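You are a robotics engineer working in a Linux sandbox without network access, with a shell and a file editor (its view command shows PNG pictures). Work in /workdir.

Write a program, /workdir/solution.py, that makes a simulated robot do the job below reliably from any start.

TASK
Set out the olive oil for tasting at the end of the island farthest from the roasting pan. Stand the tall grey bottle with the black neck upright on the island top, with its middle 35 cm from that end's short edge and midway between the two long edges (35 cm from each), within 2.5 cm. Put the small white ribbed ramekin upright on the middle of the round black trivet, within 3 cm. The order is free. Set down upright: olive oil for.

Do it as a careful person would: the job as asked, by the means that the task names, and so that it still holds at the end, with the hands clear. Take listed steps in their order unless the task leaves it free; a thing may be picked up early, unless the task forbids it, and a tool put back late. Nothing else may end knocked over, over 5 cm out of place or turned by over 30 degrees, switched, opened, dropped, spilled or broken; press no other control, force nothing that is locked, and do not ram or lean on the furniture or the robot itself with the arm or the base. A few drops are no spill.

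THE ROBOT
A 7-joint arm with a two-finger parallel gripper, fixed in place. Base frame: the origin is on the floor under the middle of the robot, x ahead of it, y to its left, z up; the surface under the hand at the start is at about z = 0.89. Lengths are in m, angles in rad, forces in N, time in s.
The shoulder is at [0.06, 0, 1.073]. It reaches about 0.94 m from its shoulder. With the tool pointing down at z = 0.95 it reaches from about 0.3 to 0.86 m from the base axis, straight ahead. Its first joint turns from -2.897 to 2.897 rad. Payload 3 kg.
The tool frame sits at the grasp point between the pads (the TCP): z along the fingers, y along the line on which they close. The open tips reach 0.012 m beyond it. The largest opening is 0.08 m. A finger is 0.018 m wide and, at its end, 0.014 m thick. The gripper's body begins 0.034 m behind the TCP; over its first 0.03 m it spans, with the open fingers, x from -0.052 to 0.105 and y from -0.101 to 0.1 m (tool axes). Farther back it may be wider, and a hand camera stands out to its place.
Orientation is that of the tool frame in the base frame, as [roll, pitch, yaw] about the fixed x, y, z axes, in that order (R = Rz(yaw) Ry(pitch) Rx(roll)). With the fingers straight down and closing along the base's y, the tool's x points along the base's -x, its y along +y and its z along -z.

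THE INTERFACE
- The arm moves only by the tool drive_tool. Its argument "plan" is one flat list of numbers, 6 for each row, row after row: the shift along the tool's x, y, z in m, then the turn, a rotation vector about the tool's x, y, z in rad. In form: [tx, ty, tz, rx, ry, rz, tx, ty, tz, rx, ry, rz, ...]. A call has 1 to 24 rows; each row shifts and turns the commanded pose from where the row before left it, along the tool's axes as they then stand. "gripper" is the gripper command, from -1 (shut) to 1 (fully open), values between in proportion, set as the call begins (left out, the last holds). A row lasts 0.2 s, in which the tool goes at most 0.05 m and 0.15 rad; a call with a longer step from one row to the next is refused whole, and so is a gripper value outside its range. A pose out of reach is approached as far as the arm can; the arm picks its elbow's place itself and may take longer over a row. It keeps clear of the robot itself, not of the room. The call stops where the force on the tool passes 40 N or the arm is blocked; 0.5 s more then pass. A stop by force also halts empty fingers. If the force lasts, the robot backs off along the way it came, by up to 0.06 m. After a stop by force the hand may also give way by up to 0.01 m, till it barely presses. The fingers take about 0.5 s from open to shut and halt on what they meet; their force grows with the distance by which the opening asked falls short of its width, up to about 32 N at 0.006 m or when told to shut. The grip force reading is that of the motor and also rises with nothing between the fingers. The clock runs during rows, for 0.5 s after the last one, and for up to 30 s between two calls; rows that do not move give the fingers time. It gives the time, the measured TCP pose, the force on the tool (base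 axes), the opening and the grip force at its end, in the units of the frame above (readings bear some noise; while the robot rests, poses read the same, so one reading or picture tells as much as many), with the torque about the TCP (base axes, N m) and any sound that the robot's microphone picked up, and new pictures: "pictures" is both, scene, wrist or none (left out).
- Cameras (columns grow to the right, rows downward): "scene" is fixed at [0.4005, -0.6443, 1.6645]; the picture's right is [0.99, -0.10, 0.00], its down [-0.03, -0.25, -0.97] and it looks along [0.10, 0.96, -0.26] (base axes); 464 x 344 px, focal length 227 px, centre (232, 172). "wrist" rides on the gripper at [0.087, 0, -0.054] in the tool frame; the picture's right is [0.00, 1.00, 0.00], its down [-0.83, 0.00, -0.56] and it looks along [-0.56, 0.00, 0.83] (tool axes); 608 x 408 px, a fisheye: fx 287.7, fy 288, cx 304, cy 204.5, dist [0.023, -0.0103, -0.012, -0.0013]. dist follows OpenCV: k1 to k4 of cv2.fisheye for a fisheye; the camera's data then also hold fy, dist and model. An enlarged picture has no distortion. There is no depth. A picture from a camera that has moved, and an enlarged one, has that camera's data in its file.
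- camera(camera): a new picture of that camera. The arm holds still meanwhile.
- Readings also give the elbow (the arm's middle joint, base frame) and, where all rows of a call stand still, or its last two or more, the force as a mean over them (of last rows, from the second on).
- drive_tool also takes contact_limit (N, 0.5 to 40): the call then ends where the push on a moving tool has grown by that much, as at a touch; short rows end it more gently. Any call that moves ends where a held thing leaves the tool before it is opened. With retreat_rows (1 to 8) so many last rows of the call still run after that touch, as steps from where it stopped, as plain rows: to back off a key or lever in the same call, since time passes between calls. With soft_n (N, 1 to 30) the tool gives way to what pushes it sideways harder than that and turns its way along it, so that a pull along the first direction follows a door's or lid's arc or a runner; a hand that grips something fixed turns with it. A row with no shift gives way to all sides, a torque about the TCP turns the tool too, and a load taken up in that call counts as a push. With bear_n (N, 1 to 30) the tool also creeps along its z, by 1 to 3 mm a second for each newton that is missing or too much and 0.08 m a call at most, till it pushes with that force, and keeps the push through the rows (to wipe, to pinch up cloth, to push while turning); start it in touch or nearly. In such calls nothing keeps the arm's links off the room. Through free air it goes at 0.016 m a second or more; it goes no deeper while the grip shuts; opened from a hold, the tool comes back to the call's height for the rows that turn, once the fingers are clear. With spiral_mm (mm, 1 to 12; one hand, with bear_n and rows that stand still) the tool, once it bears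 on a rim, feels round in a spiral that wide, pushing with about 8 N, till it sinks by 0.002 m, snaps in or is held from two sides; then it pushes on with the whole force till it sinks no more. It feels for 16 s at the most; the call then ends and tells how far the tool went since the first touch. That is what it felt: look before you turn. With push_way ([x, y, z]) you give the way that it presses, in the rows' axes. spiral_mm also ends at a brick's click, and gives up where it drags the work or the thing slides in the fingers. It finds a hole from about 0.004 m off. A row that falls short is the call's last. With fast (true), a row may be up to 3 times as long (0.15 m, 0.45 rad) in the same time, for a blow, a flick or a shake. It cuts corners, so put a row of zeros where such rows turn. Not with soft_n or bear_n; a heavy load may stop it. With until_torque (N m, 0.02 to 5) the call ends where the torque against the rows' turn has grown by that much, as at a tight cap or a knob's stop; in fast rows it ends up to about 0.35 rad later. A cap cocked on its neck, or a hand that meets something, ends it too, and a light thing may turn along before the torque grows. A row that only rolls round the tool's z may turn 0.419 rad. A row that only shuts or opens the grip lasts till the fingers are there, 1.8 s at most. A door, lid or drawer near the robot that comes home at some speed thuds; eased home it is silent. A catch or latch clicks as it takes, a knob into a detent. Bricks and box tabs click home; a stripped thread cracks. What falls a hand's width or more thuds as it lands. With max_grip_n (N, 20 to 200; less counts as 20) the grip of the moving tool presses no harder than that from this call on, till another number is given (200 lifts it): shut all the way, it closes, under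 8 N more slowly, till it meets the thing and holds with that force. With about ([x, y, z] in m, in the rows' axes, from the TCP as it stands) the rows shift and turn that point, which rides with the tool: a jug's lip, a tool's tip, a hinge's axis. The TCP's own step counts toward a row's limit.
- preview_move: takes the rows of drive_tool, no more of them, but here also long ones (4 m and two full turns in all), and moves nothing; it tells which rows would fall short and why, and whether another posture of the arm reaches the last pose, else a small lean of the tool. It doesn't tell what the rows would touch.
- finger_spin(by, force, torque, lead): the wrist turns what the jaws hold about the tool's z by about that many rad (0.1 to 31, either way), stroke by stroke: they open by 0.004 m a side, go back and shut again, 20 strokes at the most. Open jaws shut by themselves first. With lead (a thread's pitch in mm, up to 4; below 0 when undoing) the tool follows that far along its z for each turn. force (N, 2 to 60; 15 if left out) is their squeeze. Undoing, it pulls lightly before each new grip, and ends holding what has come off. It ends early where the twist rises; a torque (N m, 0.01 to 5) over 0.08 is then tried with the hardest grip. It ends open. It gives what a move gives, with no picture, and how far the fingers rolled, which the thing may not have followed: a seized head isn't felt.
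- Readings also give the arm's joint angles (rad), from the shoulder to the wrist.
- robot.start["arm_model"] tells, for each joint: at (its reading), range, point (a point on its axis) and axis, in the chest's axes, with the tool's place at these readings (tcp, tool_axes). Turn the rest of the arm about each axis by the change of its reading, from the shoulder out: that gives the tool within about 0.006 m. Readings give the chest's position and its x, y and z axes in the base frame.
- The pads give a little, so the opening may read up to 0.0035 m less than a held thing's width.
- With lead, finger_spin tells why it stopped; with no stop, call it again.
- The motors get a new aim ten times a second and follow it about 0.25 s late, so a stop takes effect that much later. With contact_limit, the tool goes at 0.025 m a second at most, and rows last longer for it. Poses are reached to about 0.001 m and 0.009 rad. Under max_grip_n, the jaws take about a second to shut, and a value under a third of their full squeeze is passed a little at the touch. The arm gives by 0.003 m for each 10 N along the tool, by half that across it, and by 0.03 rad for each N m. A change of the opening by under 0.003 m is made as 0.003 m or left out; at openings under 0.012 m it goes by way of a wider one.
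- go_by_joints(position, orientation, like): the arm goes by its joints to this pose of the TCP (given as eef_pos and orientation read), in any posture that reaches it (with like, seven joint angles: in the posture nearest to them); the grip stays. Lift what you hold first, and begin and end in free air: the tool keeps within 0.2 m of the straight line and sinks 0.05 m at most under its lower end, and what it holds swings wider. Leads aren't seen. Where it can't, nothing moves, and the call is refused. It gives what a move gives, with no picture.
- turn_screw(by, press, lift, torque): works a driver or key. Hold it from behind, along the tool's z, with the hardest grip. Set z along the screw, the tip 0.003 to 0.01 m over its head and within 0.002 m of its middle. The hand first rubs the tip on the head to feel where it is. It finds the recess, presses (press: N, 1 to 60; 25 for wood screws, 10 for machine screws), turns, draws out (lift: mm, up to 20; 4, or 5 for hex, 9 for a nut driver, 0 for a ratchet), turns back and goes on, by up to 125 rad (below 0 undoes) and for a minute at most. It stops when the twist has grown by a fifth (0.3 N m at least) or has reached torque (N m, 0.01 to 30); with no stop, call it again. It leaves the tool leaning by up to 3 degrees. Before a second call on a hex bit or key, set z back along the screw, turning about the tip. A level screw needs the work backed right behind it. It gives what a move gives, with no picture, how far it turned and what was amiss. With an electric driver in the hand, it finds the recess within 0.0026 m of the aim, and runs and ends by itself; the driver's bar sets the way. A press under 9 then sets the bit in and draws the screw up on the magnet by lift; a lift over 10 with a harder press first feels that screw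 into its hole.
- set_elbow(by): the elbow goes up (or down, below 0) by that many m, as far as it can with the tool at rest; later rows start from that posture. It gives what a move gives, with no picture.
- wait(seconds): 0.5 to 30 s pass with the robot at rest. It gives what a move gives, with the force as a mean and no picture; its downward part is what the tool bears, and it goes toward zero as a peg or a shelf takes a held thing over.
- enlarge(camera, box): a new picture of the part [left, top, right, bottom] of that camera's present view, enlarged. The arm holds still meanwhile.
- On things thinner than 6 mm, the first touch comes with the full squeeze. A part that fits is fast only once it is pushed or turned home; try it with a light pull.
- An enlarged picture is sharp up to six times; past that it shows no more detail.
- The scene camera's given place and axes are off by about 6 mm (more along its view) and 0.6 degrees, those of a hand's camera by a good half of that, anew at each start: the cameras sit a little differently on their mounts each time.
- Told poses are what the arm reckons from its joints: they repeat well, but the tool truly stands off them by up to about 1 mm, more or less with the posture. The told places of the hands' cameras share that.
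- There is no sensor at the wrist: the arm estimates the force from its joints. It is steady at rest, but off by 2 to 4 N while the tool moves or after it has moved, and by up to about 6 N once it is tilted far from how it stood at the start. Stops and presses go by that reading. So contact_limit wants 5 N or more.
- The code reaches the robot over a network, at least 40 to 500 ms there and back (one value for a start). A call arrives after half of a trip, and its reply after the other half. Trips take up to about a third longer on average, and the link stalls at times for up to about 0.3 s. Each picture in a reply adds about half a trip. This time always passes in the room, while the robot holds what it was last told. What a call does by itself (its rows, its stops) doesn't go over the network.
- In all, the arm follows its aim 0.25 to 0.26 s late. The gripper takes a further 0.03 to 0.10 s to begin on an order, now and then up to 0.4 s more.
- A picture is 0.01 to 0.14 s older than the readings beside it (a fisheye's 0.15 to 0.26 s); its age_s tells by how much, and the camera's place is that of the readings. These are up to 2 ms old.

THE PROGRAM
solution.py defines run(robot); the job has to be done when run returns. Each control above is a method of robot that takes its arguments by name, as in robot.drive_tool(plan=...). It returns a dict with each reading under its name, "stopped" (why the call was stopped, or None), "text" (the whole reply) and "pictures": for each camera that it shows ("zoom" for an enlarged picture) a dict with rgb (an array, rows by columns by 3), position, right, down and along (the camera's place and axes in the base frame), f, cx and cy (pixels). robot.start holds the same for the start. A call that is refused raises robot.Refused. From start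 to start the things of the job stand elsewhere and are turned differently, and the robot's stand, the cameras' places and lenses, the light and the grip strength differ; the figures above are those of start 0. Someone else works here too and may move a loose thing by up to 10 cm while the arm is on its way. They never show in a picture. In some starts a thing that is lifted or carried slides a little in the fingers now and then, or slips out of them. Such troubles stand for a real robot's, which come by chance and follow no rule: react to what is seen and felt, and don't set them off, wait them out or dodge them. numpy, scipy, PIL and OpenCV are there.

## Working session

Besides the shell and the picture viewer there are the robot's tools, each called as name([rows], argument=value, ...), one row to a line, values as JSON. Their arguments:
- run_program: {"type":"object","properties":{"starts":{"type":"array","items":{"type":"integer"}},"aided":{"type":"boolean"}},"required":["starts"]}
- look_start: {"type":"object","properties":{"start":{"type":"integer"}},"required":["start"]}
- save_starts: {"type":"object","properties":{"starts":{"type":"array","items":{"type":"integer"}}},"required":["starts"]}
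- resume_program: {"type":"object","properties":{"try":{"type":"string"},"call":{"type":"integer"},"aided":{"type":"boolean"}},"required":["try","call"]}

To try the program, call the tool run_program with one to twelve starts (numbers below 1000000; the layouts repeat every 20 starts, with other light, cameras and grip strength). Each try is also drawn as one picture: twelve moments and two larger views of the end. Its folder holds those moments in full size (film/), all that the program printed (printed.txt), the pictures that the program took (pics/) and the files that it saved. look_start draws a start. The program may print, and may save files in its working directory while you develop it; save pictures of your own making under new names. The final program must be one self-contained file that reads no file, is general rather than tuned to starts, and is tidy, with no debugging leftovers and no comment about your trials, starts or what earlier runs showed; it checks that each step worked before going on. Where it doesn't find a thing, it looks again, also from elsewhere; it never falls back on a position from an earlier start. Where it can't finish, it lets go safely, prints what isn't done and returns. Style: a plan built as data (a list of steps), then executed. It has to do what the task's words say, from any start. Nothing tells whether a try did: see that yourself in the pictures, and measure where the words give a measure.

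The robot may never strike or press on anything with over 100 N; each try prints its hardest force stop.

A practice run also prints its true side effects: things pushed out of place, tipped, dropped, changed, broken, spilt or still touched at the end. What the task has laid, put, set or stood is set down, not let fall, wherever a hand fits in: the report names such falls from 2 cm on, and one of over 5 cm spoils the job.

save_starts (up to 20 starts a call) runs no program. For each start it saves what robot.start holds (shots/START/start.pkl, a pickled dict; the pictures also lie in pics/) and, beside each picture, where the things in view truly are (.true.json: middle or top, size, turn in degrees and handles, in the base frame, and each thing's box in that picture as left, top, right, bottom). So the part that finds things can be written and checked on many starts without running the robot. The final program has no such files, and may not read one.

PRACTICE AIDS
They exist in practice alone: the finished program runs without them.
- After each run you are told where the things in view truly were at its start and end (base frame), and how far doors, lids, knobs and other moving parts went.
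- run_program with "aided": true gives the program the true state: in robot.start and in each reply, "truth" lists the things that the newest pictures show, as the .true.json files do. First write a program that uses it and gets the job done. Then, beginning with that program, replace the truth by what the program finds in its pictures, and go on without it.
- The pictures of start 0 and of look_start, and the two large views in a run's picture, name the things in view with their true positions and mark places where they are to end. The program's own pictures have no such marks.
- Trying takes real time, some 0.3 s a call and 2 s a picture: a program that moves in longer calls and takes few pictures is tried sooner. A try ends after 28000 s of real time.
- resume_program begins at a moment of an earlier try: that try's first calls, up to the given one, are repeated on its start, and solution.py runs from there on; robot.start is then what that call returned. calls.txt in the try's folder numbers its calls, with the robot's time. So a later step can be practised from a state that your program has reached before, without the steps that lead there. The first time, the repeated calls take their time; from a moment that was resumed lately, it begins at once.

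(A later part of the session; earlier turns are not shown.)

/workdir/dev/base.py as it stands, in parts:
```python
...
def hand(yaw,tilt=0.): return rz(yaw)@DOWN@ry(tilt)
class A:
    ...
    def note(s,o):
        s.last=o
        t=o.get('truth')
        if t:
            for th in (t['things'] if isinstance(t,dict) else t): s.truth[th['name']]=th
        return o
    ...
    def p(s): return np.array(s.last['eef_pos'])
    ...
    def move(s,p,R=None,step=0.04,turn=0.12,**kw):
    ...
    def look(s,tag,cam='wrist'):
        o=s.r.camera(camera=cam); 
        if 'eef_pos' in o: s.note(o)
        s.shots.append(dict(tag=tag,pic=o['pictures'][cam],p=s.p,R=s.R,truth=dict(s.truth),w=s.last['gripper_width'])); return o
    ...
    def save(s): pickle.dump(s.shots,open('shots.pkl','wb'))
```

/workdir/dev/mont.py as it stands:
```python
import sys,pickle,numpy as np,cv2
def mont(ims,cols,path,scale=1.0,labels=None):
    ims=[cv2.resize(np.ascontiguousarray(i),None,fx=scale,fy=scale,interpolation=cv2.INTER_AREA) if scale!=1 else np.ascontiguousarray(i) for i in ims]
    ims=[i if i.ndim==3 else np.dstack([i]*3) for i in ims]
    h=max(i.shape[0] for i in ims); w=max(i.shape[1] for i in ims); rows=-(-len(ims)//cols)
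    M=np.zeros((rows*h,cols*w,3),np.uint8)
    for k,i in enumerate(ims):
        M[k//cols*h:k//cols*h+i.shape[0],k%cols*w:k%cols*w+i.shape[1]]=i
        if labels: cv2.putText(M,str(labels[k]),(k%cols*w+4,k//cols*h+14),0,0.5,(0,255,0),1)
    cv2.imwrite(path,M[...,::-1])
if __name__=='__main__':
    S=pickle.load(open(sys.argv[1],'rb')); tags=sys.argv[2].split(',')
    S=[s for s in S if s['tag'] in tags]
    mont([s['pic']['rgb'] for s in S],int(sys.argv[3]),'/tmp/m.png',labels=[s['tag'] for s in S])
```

View /tmp/m1.png

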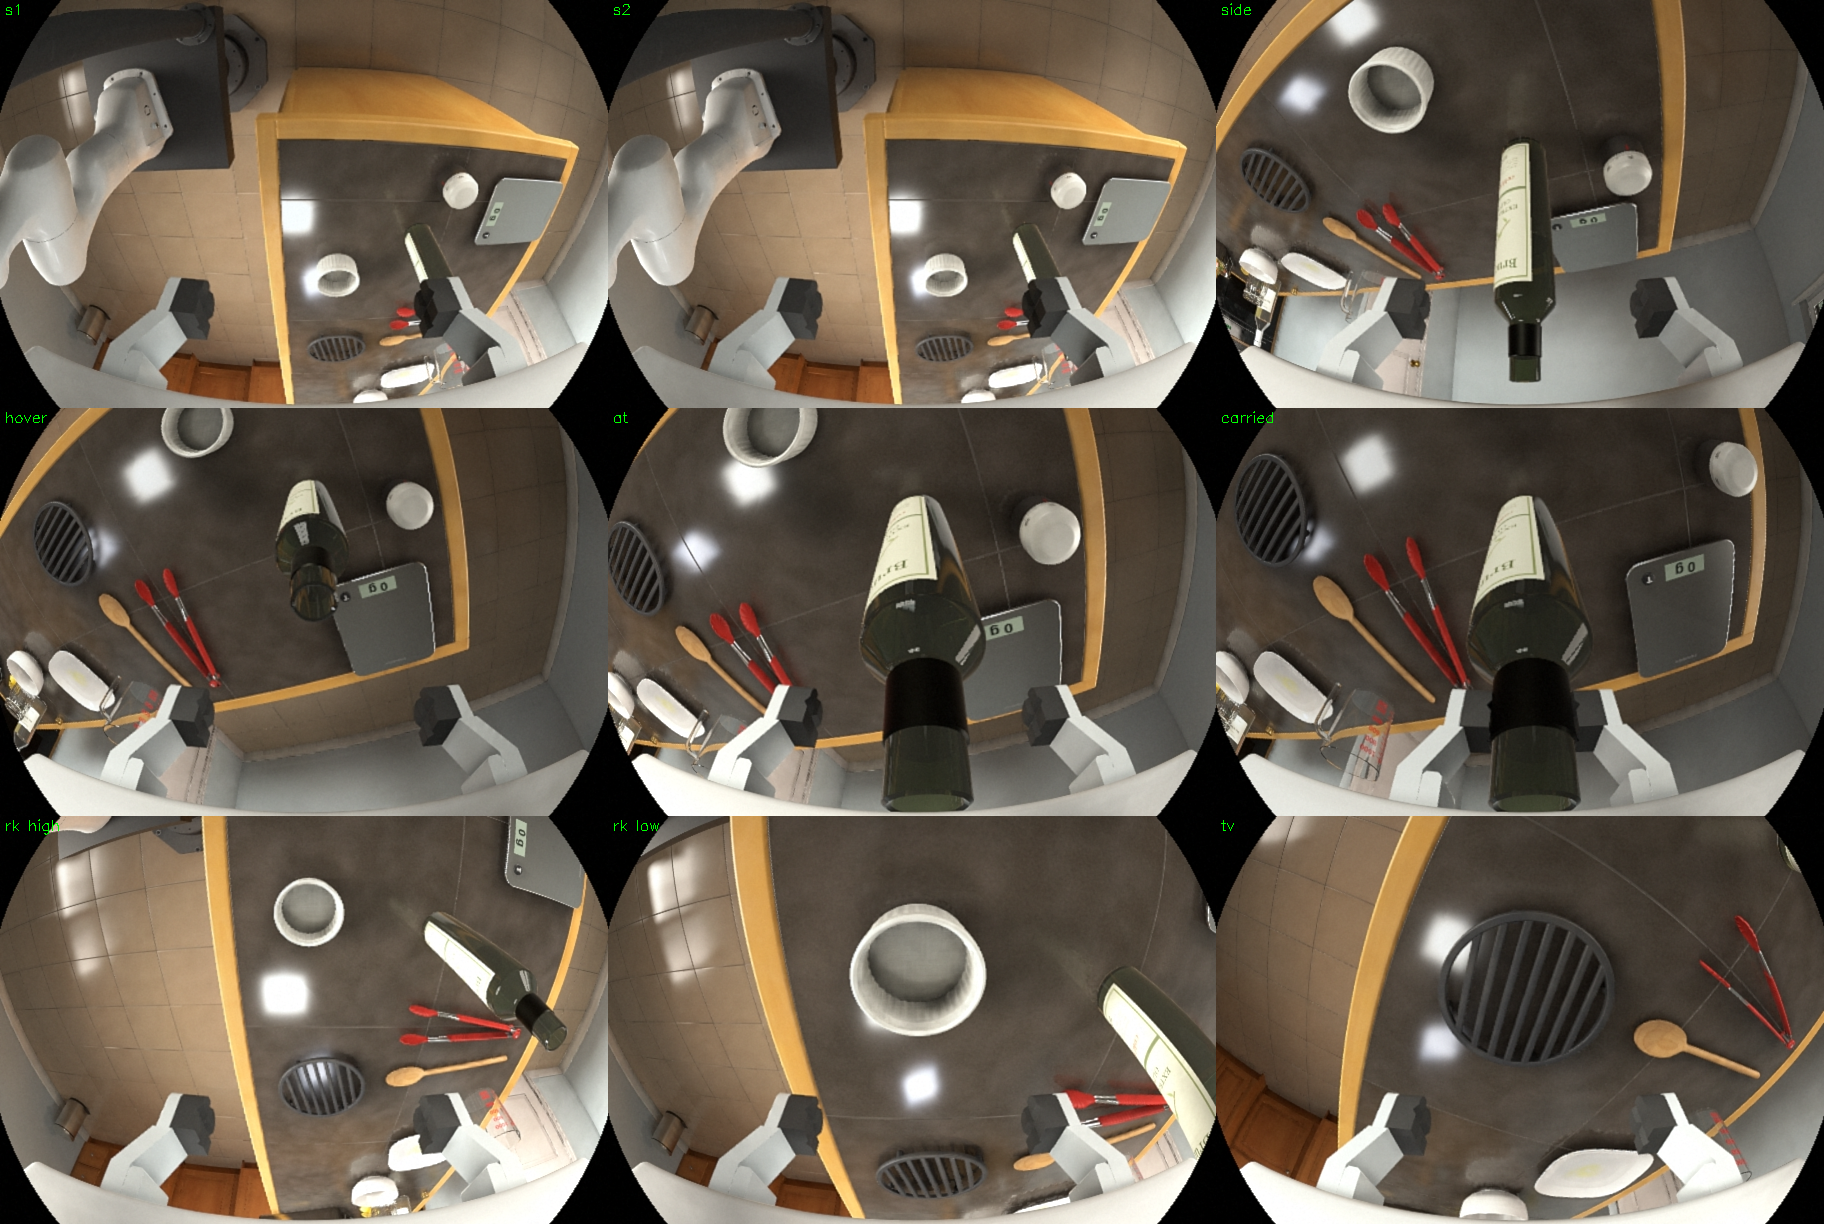

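View /tmp/m.png

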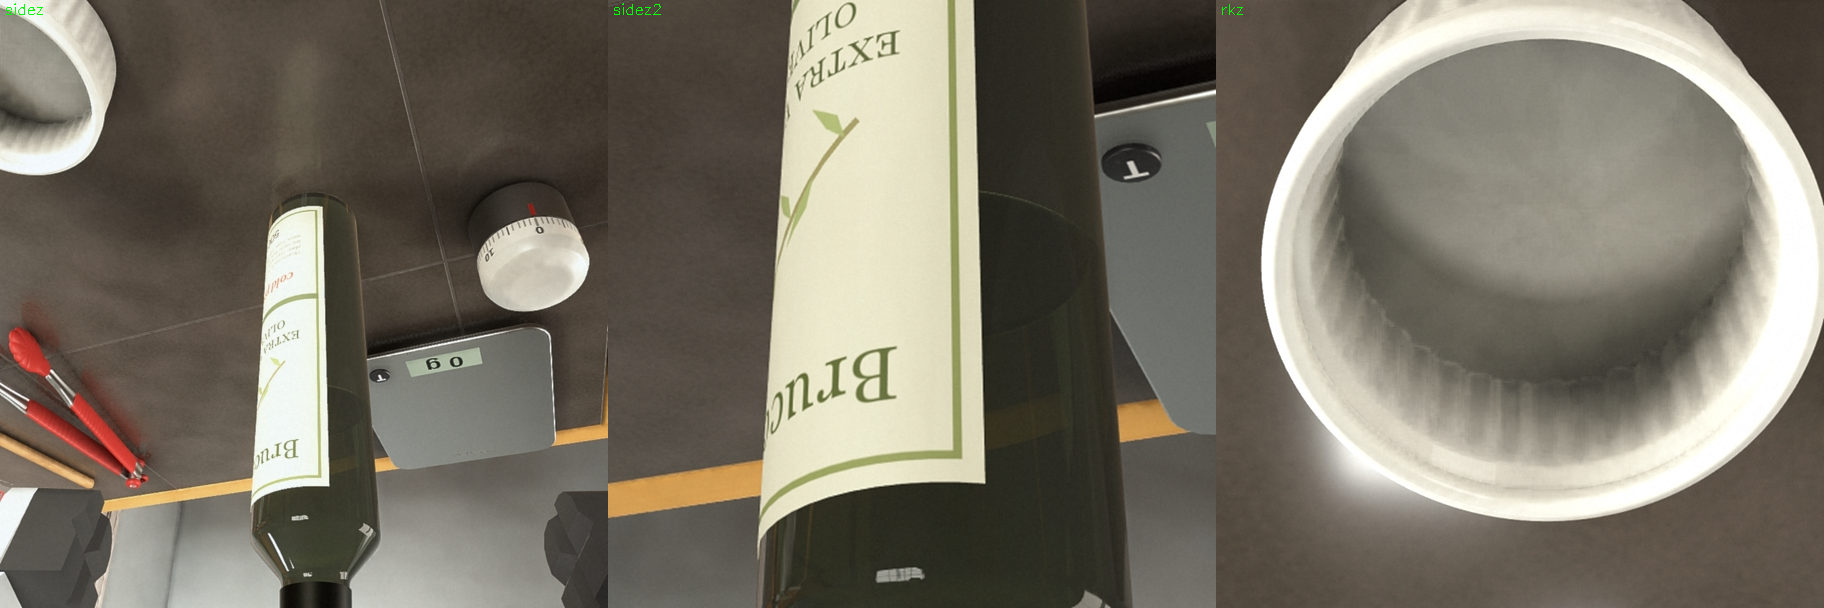

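```bash
cd /workdir; head -c 1500 runs/002_start4/calls.txt; cat > dev/e2.py <<'EOF'
def run(robot):
    a=A(robot)
    def prev(p,R=None):
        R=a.R if R is None else R
        row=list(a.R.T@(np.array(p)-a.p))+list(Rot.from_matrix(a.R.T@R).as_rotvec())
        o=robot.preview_move(plan=[float(v) for v in row]); print('PREV',p,{k:v for k,v in o.items() if k not in('truth','pictures')})
    prev([a.p[0],a.p[1],1.42]); prev([0.1,0.55,1.42]); prev([0.2,0.45,1.3]); prev([0.3,0.71,1.25])
    o=a.move([a.p[0],a.p[1],1.42]); print(o['text']); print([k for k in o])
    try:
        o=a.note(robot.go_by_joints(position=[0.25,0.45,1.40],orientation=[3.1415,0,3.1415])); print(o['text'])
    except robot.Refused as e: print('refused',e)
    a.look('s1'); a.look('sc','scene')
    a.move([0.25,0.45,1.40],hand(0,0.6)); a.look('s2')
    a.move([0.25,0.45,1.40],hand(1.2,0.0)); a.look('s3')
    a.move([0.25,0.45,1.40],hand(1.2,0.3)); a.look('s4')
    a.move([0.25,0.45,1.40],hand(2.2,0.0)); a.look('s5')
    a.move([0.25,0.45,1.40],hand(3.0,0.0)); a.look('s6')
    a.save()
EOF
cat dev/base.py dev/e2.py > solution.py
```

```text
1 0.8 s drive_tool
2 1.0 s camera
3 1.9 s drive_tool
4 2.1 s camera
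5 3.1 s drive_tool
6 3.3 s camera
7 4.2 s drive_tool
8 4.4 s camera
9 7.4 s drive_tool
10 8.8 s drive_tool
11 9.1 s camera
12 9.3 s enlarge
13 9.6 s enlarge
14 11.3 s drive_tool
15 13.8 s drive_tool
16 14.0 s camera
17 15.9 s drive_tool
18 16.1 s camera
19 17.4 s drive_tool
20 17.6 s camera
21 19.2 s drive_tool
22 20.3 s wait
23 22.2 s drive_tool
24 22.4 s camera
25 23.7 s wait
26 26.1 s drive_tool
27 26.3 s camera
28 28.8 s drive_tool
29 30.0 s wait
30 31.2 s drive_tool
31 32.6 s drive_tool
32 32.8 s camera
33 36.0 s drive_tool
34 36.2 s camera
35 38.3 s drive_tool
36 38.4 s camera
37 38.7 s enlarge
38 40.7 s drive_tool
39 43.2 s drive_tool
40 43.4 s camera
```

run_program(starts=[8], aided=true)

```text
start 8: the program ran to its end; ended at 19 s after 18 calls; force stops 0; side effects: none; picture: runs/003_start8/film.png
truly, at the start (base frame, m): olive oil bottle middle [0.154, 0.625, 1.03], turned 59.0 degrees; island near end top [0.37, 0.76, 0.89], turned -90.0 degrees; ramekin middle [0.294, 0.507, 0.913], turned -134.0 degrees; trivet top [0.546, 0.459, 0.908], turned -64.0 degrees; dial middle [0.05, 0.66, 0.938], turned to 0.0 degrees (shut 0.0, open 355.0); kitchen timer middle [0.05, 0.66, 0.907], turned -10.0 degrees
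truly, at the end (base frame, m): olive oil bottle middle [0.154, 0.625, 1.03], turned 59.0 degrees; island near end top [0.37, 0.76, 0.89], turned -90.0 degrees; ramekin middle [0.294, 0.507, 0.913], turned -134.0 degrees; trivet top [0.546, 0.459, 0.908], turned -64.0 degrees
truly, parts that move: dial turns from 0 (shut) to 355 (open) degrees: 0 at the start, 0 to 0 on the way, 0 at the end
and 0.0 rad; no clear posture reaches the last pose from here; it does with the tool turned by [0.524, 0.0, 0.0] rad about the base axes)', 'would fall short': 'row 1 (row 1: the arm is stretched; short by 0.07 m and 0.0 rad; no clear posture reaches the last pose from here; it does with the tool turned by [0.524, 0.0, 0.0] rad about the base axes)'}
move [-0.107  0.474  1.42 ] err [-0.0002 -0.0004 -0.1219] 0.002 t 3.2 q [2.782, -0.211, -0.757, 1.649, -0.145, 1.644, 2.026] F [0.4, 0.2, -1.9] w 0.08 None
t: 3.2
eef_pos: [-0.1068, 0.4734, 1.2981]
orientation: [3.14, -0.002, 3.141]
ft_force: [0.4, 0.2, -1.9]
wrist_torque: [-0.04, 0.04, -0.04]
gripper_width: 0.08
grip_force: 0.1
joint angles: [2.782, -0.211, -0.757, 1.649, -0.145, 1.644, 2.026]
elbow: [0.0871, 0.0501, 1.395]
out of reach, approached as far as the arm can: row 2 (row 2: the arm would meet the robot's body; short by 0.012 m and 0.0 rad)
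joints allow a turn about the tool's z of: [0.0, -5.585]
chest position: [-0.0002, -0.0003, 1.073]
chest axes: [[1.0, 0.0, 0.0], [0.0, 1.0, 0.0], [0.0, 0.0, 1.0]]
['stopped', 'text', 't', 'eef_pos', 'orientation', 'ft_force', 'wrist_torque', 'gripper_width', 'grip_force', 'joint angles', 'elbow', 'out of reach, approached as far as the arm can', "joints allow a turn about the tool's z of", 'chest position', 'chest axes', 'truth', 'pictures']
t: 6.3
eef_pos: [0.2505, 0.4505, 1.4]
orientation: [3.138, 0.002, 3.14]
ft_force: [0.3, -0.1, -1.7]
wrist_torque: [0.02, 0.1, -0.11]
gripper_width: 0.08
grip_force: 0.0
joint angles: [1.562, -0.038, -0.375, 1.237, -0.014, 1.934, 1.183]
elbow: [0.0909, 0.065, 1.3919]
chest position: [-0.0002, -0.0003, 1.073]
chest axes: [[1.0, -0.0001, 0.0], [0.0001, 1.0, 0.0], [0.0, 0.0, 1.0]]
move [0.25 0.45 1.4 ] err [-0.0003 -0.0003  0.0004] 0.0034 t 8.6 q [1.299, 0.199, -0.487, 1.002, 0.698, 2.288, 1.182] F [-1.0, -0.1, -1.2] w 0.08 None
move [0.25 0.45 1.4 ] err [-0.0004 -0.0005 -0.0002] 0.0061 t 11.8 q [1.464, -0.035, -0.283, 1.234, -0.01, 1.943, -0.024] F [1.4, -0.5, -1.2] w 0.08 None
move [0.25 0.45 1.4 ] err [-0.0002 -0.0004 -0.0012] 0.0059 t 13.5 q [1.286, 0.466, -0.276, 0.442, 0.129, 2.539, -0.08] F [-1.0, -1.2, -0.5] w 0.08 None
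move [0.25 0.45 1.4 ] err [-0.0002  0.0002  0.0012] 0.0026 t 16.1 q [1.363, -0.028, -0.187, 1.225, -0.003, 1.946, -1.025] F [1.1, -0.3, -2.3] w 0.08 None
move [0.25 0.45 1.4 ] err [-0.0004  0.0002 -0.0006] 0.0021 t 18.4 q [1.346, -0.033, -0.168, 1.236, -0.005, 1.941, -1.822] F [1.4, 1.2, -1.4] w 0.08 None
```

```bash
cd /workdir; grep PREV runs/003_start8/printed.txt | cut -c1-420; python3 dev/mont.py runs/003_start8/shots.pkl "s1,s2,s3,s5,s6,sc" 3
```

```text
PREV [np.float64(-0.1066), np.float64(0.4738), 1.42] {'stopped': None, 'text': "would fall short: row 1 (row 1: the arm would meet the robot's body; short by 0.125 m and 0.0 rad; no clear posture reaches the last pose from here; it does with the tool turned by [0.0, 0.524, 0.0] rad about the base axes)", 'would fall short': "row 1 (row 1: the arm would meet the robot's body; short by 0.125 m and 0.0 rad; no clear pos
PREV [0.1, 0.55, 1.42] {'stopped': None, 'text': 'every row is in reach', 'every row is in reach': ''}
PREV [0.2, 0.45, 1.3] {'stopped': None, 'text': 'every row is in reach', 'every row is in reach': ''}
PREV [0.3, 0.71, 1.25] {'stopped': None, 'text': 'would fall short: row 1 (row 1: the arm is stretched; short by 0.07 m and 0.0 rad; no clear posture reaches the last pose from here; it does with the tool turned by [0.524, 0.0, 0.0] rad about the base axes)', 'would fall short': 'row 1 (row 1: the arm is stretched; short by 0.07 m and 0.0 rad; no clear posture reaches the last pose from here; it does with the tool tu
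```

View /tmp/m.png

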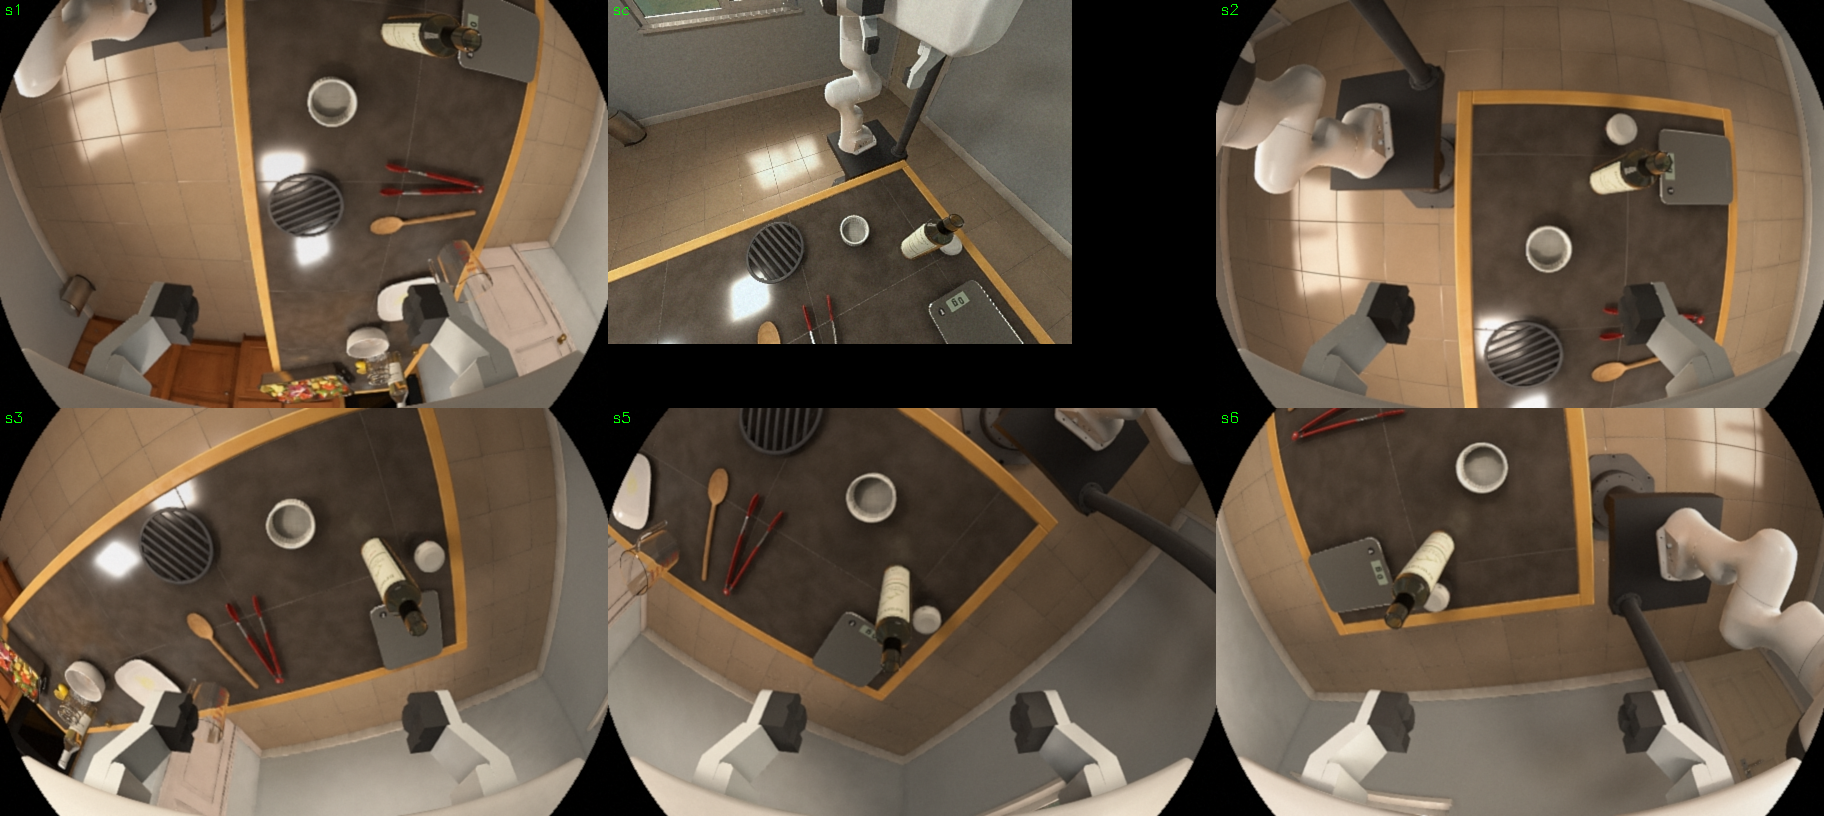

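```bash
cd /workdir; cat > dev/cam.py <<'EOF'
import numpy as np, cv2
def project(pic,P):
    d=np.asarray(P,float)-pic['position']
    x,y,z=d@pic['right'],d@pic['down'],d@pic['along']
    if pic.get('model')=='fisheye':
        r=np.hypot(x,y)+1e-9; th=np.arctan2(r,z); k=pic['dist']; t2=th*th
        s=th*(1+t2*(k[0]+t2*(k[1]+t2*(k[2]+t2*k[3]))))/r
        return np.stack([pic['cx']+pic['f']*s*x,pic['cy']+pic['fy']*s*y],-1)
    return np.stack([pic['cx']+pic['f']*x/z,pic['cy']+pic['f']*y/z],-1)
def warp(pic,P):
    uv=project(pic,P).astype(np.float32)-0.5
    return cv2.remap(pic['rgb'],uv[...,0],uv[...,1],cv2.INTER_CUBIC)
EOF
cat > /tmp/a.py <<'EOF'
import sys; sys.path.insert(0,'dev')
from cam import *; from mont import mont
import pickle
S={s['tag']:s for s in pickle.load(open('runs/002_start4/shots.pkl','rb'))}
ims=[]
b=np.array([0.228,0.619,0.89])
for t in ['side']:
    pic=S[t]['pic']; n=b-pic['position']; n[2]=0; n/=np.linalg.norm(n); e=np.array([n[1],-n[0],0])
    u,z=np.meshgrid(np.arange(-0.05,0.05,0.0005),np.arange(0.30,-0.02,-0.0005))
    im=warp(pic,b+u[...,None]*e+z[...,None]*np.array([0,0,1.]))
    im=(255*(im/255.)**0.6).astype(np.uint8)
    for zz in np.arange(0,0.3,0.02):
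        y=int((0.30-zz)/0.0005); cv2.line(im,(0,y),(25,y),(0,255,0),1); cv2.putText(im,'%.2f'%zz,(0,y-2),0,0.35,(0,255,0))
    prof=[(0,0.029),(0.195,0.029),(0.222,0.0145),(0.28,0.0145)]
    for sg in(-1,1):
        for zz,r in prof: cv2.circle(im,(int(100+sg*r/0.0005),int((0.3-zz)/0.0005)),2,(255,0,0),-1)
    ims.append(im)
S8={s['tag']:s for s in pickle.load(open('runs/003_start8/shots.pkl','rb'))}
x,y=np.meshgrid(np.arange(-0.15,0.85,0.00156),np.arange(1.15,0.15,-0.00156))
for t in ['s2']:
    im=warp(S8[t]['pic'],np.dstack([x,y,0*x+0.89]))
    f=lambda a,b:(int((a+0.15)/0.00156),int((1.15-b)/0.00156))
    cv2.rectangle(im,f(-0.05,0.31),f(0.9,1.01),(0,255,0),1)
    ims.append(im)
pic=S['rk low']['pic']
x,y=np.meshgrid(np.arange(-0.06,0.06,0.0002),np.arange(0.06,-0.06,-0.0002))
im=warp(pic,np.dstack([x+0.325,y+0.459,0*x+0.936]))
for r in(0.035,0.04,0.045): cv2.circle(im,(300,300),int(r/0.0002),(255,0,0),1)
ims.append(im)
cv2.imwrite('/tmp/m.png',np.hstack([cv2.copyMakeBorder(i,0,650-i.shape[0],0,0,0) for i in ims])[...,::-1])
# trim profiles
for t in ['s1','s2','s3','s5','s6']:
    pic=S8[t]['pic']; out=[]
    for name,o,al,nr in [('near',[0.25,0.31],[1,0],[0,1]),('far',[0.3,1.01],[1,0],[0,-1]),('end',[-0.05,0.5],[0,1],[1,0])]:
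        a,n=np.meshgrid(np.arange(-0.06,0.06,0.002),np.arange(-0.03,0.06,0.001))
        P=np.dstack([o[0]+a*al[0]+n*nr[0],o[1]+a*al[1]+n*nr[1],0*a+0.89])
        im=warp(pic,P).astype(float).mean(1); s=im[:,0]-im[:,2]; g=np.gradient(s)
        out.append((name,int(np.argmax(g))-30,int(np.argmin(g))-30))
    print(t,out)
EOF
python3 /tmp/a.py
```

```text
s1 [('near', 1, 33), ('far', 0, 35), ('end', -30, -30)]
s2 [('near', -1, 34), ('far', -1, 33), ('end', 5, 38)]
s3 [('near', 2, 36), ('far', -5, 30), ('end', 7, 41)]
s5 [('near', 4, 38), ('far', -9, 26), ('end', 6, 40)]
s6 [('near', 4, 39), ('far', -6, 28), ('end', 5, 39)]
```

View /tmp/m.png

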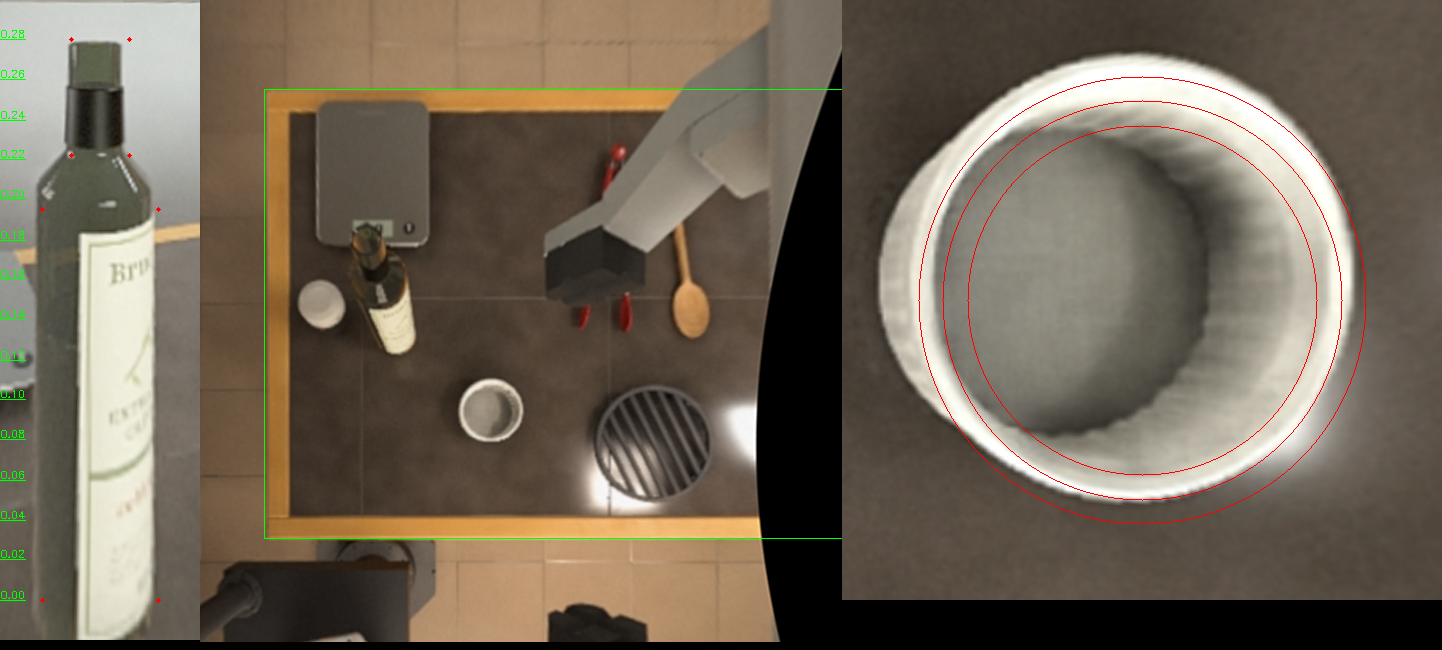

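```bash
cd /workdir; cat > dev/motion.py <<'EOF'
from dataclasses import dataclass

import cv2
import numpy as np
from scipy.optimize import least_squares
from scipy.spatial.transform import Rotation

TOP = 0.89
UP = np.array([0.0, 0.0, 1.0])
SHOULDER = np.array([0.06, 0.0, 1.073])
UPPER_ARM, FOREARM = 0.3266, 0.3928
WRIST_BACK, WRIST_SIDE = 0.207, 0.088
HAND_BOXES = np.array([[[-0.052, -0.102, -0.13], [0.04, 0.102, -0.034]],
                       [[0.0, -0.035, -0.11], [0.11, 0.035, -0.034]],
                       [[-0.012, -0.06, -0.034], [0.012, 0.06, 0.012]]])
HIGH = TOP + 0.36


def unit(v):
    return v / (np.linalg.norm(v, axis=-1, keepdims=True) + 1e-12)


def dot(a, b):
    return np.sum(a * b, axis=-1)


def heading(angle):
    return np.stack([np.cos(angle), np.sin(angle)], axis=-1)


def bearing(point):
    return np.arctan2(point[..., 1] - SHOULDER[1], point[..., 0] - SHOULDER[0])


def tool_axes(pose):
    yaw, lean = pose[..., 3], pose[..., 4]
    cy, sy, cl, sl = np.cos(yaw), np.sin(yaw), np.cos(lean), np.sin(lean)
    x = np.stack([-cy * cl, -sy * cl, sl], axis=-1)
    y = np.stack([-sy, cy, 0 * cy], axis=-1)
    return np.stack([x, y, np.cross(x, y)], axis=-1)


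def raised(pose, by):
    return pose + np.array([0, 0, by, 0, 0])


def sample_path(waypoints, step=0.02, turn=0.1):
    poses = [waypoints[0]]
    for a, b in zip(waypoints, waypoints[1:]):
        count = max(np.linalg.norm(b[:3] - a[:3]) / step, np.linalg.norm(b[3:] - a[3:]) / turn, 1)
        poses.extend(np.linspace(a, b, int(np.ceil(count)) + 1)[1:])
    return np.array(poses)


def arm_joints(poses):
    along = tool_axes(poses)[..., 2]
    hub = poses[..., :3] - WRIST_BACK * along
    elbow = SHOULDER
    for _ in range(2):
        back = elbow - hub
        wrist = hub + WRIST_SIDE * unit(back - dot(back, along)[..., None] * along)
        span = np.linalg.norm(wrist - SHOULDER, axis=-1, keepdims=True)
        ahead = (wrist - SHOULDER) / span
        run_out = np.clip((UPPER_ARM ** 2 - FOREARM ** 2 + span ** 2) / (2 * span), -UPPER_ARM, UPPER_ARM)
        elbow = SHOULDER + run_out * ahead + np.sqrt(UPPER_ARM ** 2 - run_out ** 2) * unit(UP - ahead[..., 2:] * ahead)
    return hub, wrist, elbow


def spare_reach(poses):
    return UPPER_ARM + FOREARM - np.linalg.norm(arm_joints(poses)[1] - SHOULDER, axis=-1)


def bottle_gap(poses, foot):
    heights = np.linspace(0.02, 0.27, 11)
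    radii = np.where(heights < 0.22, 0.029, 0.015)
    points = np.append(foot[:2], TOP) + heights[:, None] * UP
    axes = tool_axes(poses)
    local = (points - poses[..., None, :3]) @ axes
    gaps = [np.linalg.norm(local - np.clip(local, low, high), axis=-1) for low, high in HAND_BOXES]
    hub, wrist, elbow = arm_joints(poses)
    along = axes[..., 2]
    for a, b, radius in ((hub + 0.08 * along, hub - 0.04 * along, 0.06), (hub, wrist, 0.075), (wrist, elbow, 0.085)):
        a, link = a[..., None, :], (b - a)[..., None, :]
        share = np.clip(dot(points - a, link) / dot(link, link), 0, 1)
        gaps.append(np.linalg.norm(points - a - share[..., None] * link, axis=-1) - radius)
    return (np.min(gaps, axis=0) - radii).min(axis=-1)


class Arm:
    def __init__(self, robot):
        self.robot = robot
        self.state = robot.start

    @property
    def axes(self):
        return Rotation.from_euler("xyz", self.state["orientation"]).as_matrix()

    @property
    def pose(self):
        position, axes = np.array(self.state["eef_pos"]), self.axes
        middle = bearing(position) + np.pi / 4
        yaw = np.arctan2(-axes[0, 1], axes[1, 1])
        yaw = middle + (yaw - middle + np.pi) % (2 * np.pi) - np.pi
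        return np.array([*position, yaw, np.arctan2(axes[2, 0], -axes[2, 2])])

    @property
    def opening(self):
        return self.state["gripper_width"]

    def rows(self, poses):
        position, axes, rows = self.pose[:3], self.axes, []
        for pose, next_axes in zip(poses, tool_axes(poses)):
            rows += [*(axes.T @ (pose[:3] - position)), *Rotation.from_matrix(axes.T @ next_axes).as_rotvec()]
            position, axes = pose[:3], next_axes
        return [float(v) for v in rows]

    def can_follow(self, waypoints):
        poses = sample_path([self.pose, *waypoints], step=1.0, turn=1.2)[1:]
        try:
            o = self.robot.preview_move(plan=self.rows(poses))
            if "would fall short" in o: print('   preview:', o['text'][:150])
            return "would fall short" not in o
        except self.robot.Refused as e:
            print(e)
            return False

    def move(self, waypoints, step=0.035, turn=0.12, **options):
        poses = sample_path([self.pose, *waypoints], step, turn)[1:]
        for first in range(0, len(poses), 24):
            part = poses[first:first + 24]
            self.state = self.robot.drive_tool(plan=self.rows(part), **options)
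            miss = self.pose - part[-1]
            if self.state["stopped"] or np.linalg.norm(miss[:3]) > 0.008 or np.abs(miss[3:]).max() > 0.05:
                print('   short', np.round(part[-1], 3), np.round(miss, 3), self.state['ft_force'], self.opening, [l[:140] for l in self.state['text'].split('\n') if l.split(':')[0] not in ('t','eef_pos','orientation','ft_force','wrist_torque','gripper_width','grip_force','joint angles','elbow','chest position','chest axes') and not l.startswith('joints allow')])
                return False
        return True

    def grip(self, opening):
        self.state = self.robot.drive_tool(plan=[0.0] * 6, gripper=opening / 0.04 - 1)
EOF
cat > dev/e3.py <<'EOF'

import pickle
def run(robot):
    arm=Arm(robot); T={}; shots=[]
    def note(o):
        for t in o.get('truth',[]): T[t['name']]=t
    def P(n):
        t=T[n]; return np.array(t.get('centre',t.get('top')))
    def look(tag,cam='wrist'):
        o=robot.camera(camera=cam); note(o)
        shots.append(dict(tag=tag,pic=o['pictures'][cam],pose=arm.pose,axes=arm.axes,truth=dict(T),seen=[t['name'] for t in o['truth']],w=arm.opening,state={k:v for k,v in arm.state.items() if k not in('pictures','truth')}))
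    def say(tag,n):
        t=T[n]; print(tag,'t',arm.state['t'],np.round(arm.pose,3),'w',arm.opening,'F',arm.state['ft_force'],'|',t['centre'],t['tilt'],t['foot_top_z'])
    note(robot.start)
    for c in('scene','wrist'): shots.append(dict(tag='start_'+c,pic=robot.start['pictures'][c],pose=arm.pose,axes=arm.axes,truth=dict(T),w=arm.opening))
    def lookout(az,rad,z,rel,lean): return np.array([*(SHOULDER[:2]+rad*heading(az)),z,az+rel,lean])
    try:
        p=arm.pose
        if p[2]<HIGH: arm.move([raised(p,HIGH-p[2])])
        az=np.clip(bearing(p),0.6,1.1)
        l=lookout(az,0.47,1.38,0,0.1); m=l.copy(); m[2]=max(arm.pose[2],1.28); m[3:]=arm.pose[3:]
        arm.move([m,l]); look('first')
        isl=T['island near end']; ya=np.radians(isl['yaw']+90); u=heading(ya); v=heading(ya+np.pi/2)
        goal=np.array(isl['top'][:2])-0.07*u-0.10*v; org=goal-0.35*u
        a0=bearing(org+0.25*u-0.15*v); a1=bearing(org+0.7*u-0.2*v)
        arm.move([lookout(a1,0.52,1.34,0,0.1)]); look('v1')
        arm.move([lookout(a1,0.55,1.36,np.pi,0.5)]); look('v2')
        arm.move([lookout(min(a0,1.25),0.52,1.36,np.pi,0.45)]); look('v3')
        def travel(to,avoid):
            here=arm.pose
            def top(p):
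                q=p.copy(); q[2]=max(p[2],HIGH)
                while spare_reach(q)<0.03: q[:2]-=0.01*heading(bearing(q))
                return q
            for way in ([to],[top(here),top(to),to]):
                s=sample_path([here,*way])
                if avoid is not None and bottle_gap(s,avoid).min()>0.04 or len(way)>1: return arm.move(way)
        def bottle():
            n='olive oil bottle'
            for attempt in range(3):
                b=P(n)
                for lean,rel in [(0.35,np.pi),(0.35,2.4),(0.25,np.pi),(0.35,1.6)]:
                    g=np.array([*b[:2],TOP+0.255,bearing(b)+rel,lean]); e=np.array([*goal,TOP+0.255,bearing(goal)+np.pi,lean])
                    if arm.can_follow([raised(g,0.10),g,raised(e,0.015),raised(e,0.06)]): break
                print('bottle grasp',lean,rel)
                travel(raised(g,0.10),None); look('b_hover')
                for k in range(3):
                    g[:2]=P(n)[:2]; arm.move([raised(g,0.10)]); arm.move([raised(g,0.055)]); look('b_near')
                    if np.linalg.norm(P(n)[:2]-g[:2])<0.003: break
                    print('moved')
                arm.move([g],step=0.005,contact_limit=6); look('b_at'); say('at',n)
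                arm.grip(0); look('b_grip'); say('grip',n)
                ok=arm.move([raised(g,0.015)],step=0.004); look('b_lift'); say('lift',n)
                for q in sample_path([arm.pose,raised(e,0.015)],0.05,0.3)[1:]:
                    ok=ok and arm.move([q],step=0.012,turn=0.06); look('b_carry'); say('carry',n)
                    if not ok or T[n]['foot_top_z'][0]<0.897: ok=False; break
                arm.move([raised(arm.pose,-0.025)],step=0.004,contact_limit=5); look('b_down'); say('down',n)
                arm.grip(0.08); arm.move([raised(arm.pose,0.06)],step=0.015); look('b_after'); say('after',n)
                q=raised(arm.pose,0.05); q[:2]-=0.05*heading(bearing(q)); arm.move([q])
                if ok: break
        def ramekin():
            n='ramekin'
            for attempt in range(3):
                r=P(n); t=P('trivet'); b=P('olive oil bottle')
                def pinch(c,z,rel,lean,side):
                    yaw=bearing(c)+rel
                    return np.array([*(c[:2]+side*0.041*heading(yaw+np.pi/2)),z+0.031,yaw,lean])
                best=None
                for lean in (0,0.15,0.3,0.45,0.6):
                    for side in (1,-1):
                        es=[pinch(t,TOP+0.018,rel,lean,side) for rel in np.arange(-1.6,3.4,0.2)]
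                        e=max(es,key=lambda e:spare_reach(raised(e,0.05)))
                        sr=spare_reach(raised(e,0.05))
                        for rel in np.arange(-1.6,3.4,0.2):
                            g=pinch(r,TOP,rel,lean,side)
                            gap=bottle_gap(sample_path([raised(g,0.12),g,raised(e,0.02)],0.04,0.3),b).min()
                            sc=min(gap,0.08)*3+min(sr,0.03)*10-0.1*lean-0.01*abs(g[3]-e[3])
                            if best is None or sc>best[0]: best=(sc,gap,sr,rel,lean,side,e[3]-bearing(t))
                print('ramekin grasp',np.round(best,3)); _,_,_,rel,lean,side,rel2=best
                g=pinch(r,TOP,rel,lean,side)
                arm.grip(0.036)
                travel(raised(g,0.12),b); look('r_hover')
                for k in range(3):
                    r=P(n); g=pinch(r,TOP,rel,lean,side); arm.move([raised(g,0.12)]); arm.move([raised(g,0.05)]); look('r_near')
                    if np.linalg.norm(P(n)[:2]-r[:2])<0.003: break
                    print('moved')
                arm.move([g],step=0.005,contact_limit=6); look('r_at'); say('at',n)
                arm.grip(0); look('r_grip'); say('grip',n)
                ok=arm.move([raised(g,0.032)],step=0.005); look('r_lift'); say('lift',n)
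                for k in range(20):
                    e=raised(pinch(P('trivet'),TOP+0.018,rel2,lean,side),0.014)
                    path=sample_path([arm.pose,e],0.08,0.4)
                    ok=ok and arm.move([path[1]],step=0.015,turn=0.08); look('r_carry'); say('carry',n)
                    if not ok or len(path)==2: break
                if arm.opening>0.002: arm.move([raised(arm.pose,-0.03)],step=0.004,contact_limit=5); look('r_down'); say('down',n)
                arm.grip(0.036); arm.move([raised(arm.pose,0.05)],step=0.012); look('r_after'); say('after',n)
                q=raised(arm.pose,0.08); q[:2]-=0.06*heading(bearing(q)); arm.move([q]); look('r_after2')
                if ok: break
        if np.linalg.norm(P('ramekin')[:2]-goal)<0.14:
            ramekin(); arm.grip(0.08); travel(lookout(0.9,0.5,1.3,np.pi,0.4),None); bottle()
        else: bottle(); ramekin()
        print('RESULT',np.round(P('olive oil bottle')[:2]-goal,3),np.round(P('ramekin')[:2]-P('trivet')[:2],3))
    finally:
        pickle.dump(shots,open('shots.pkl','wb'))
EOF
cat dev/motion.py dev/e3.py > solution.py
```

```text
(no output)
```

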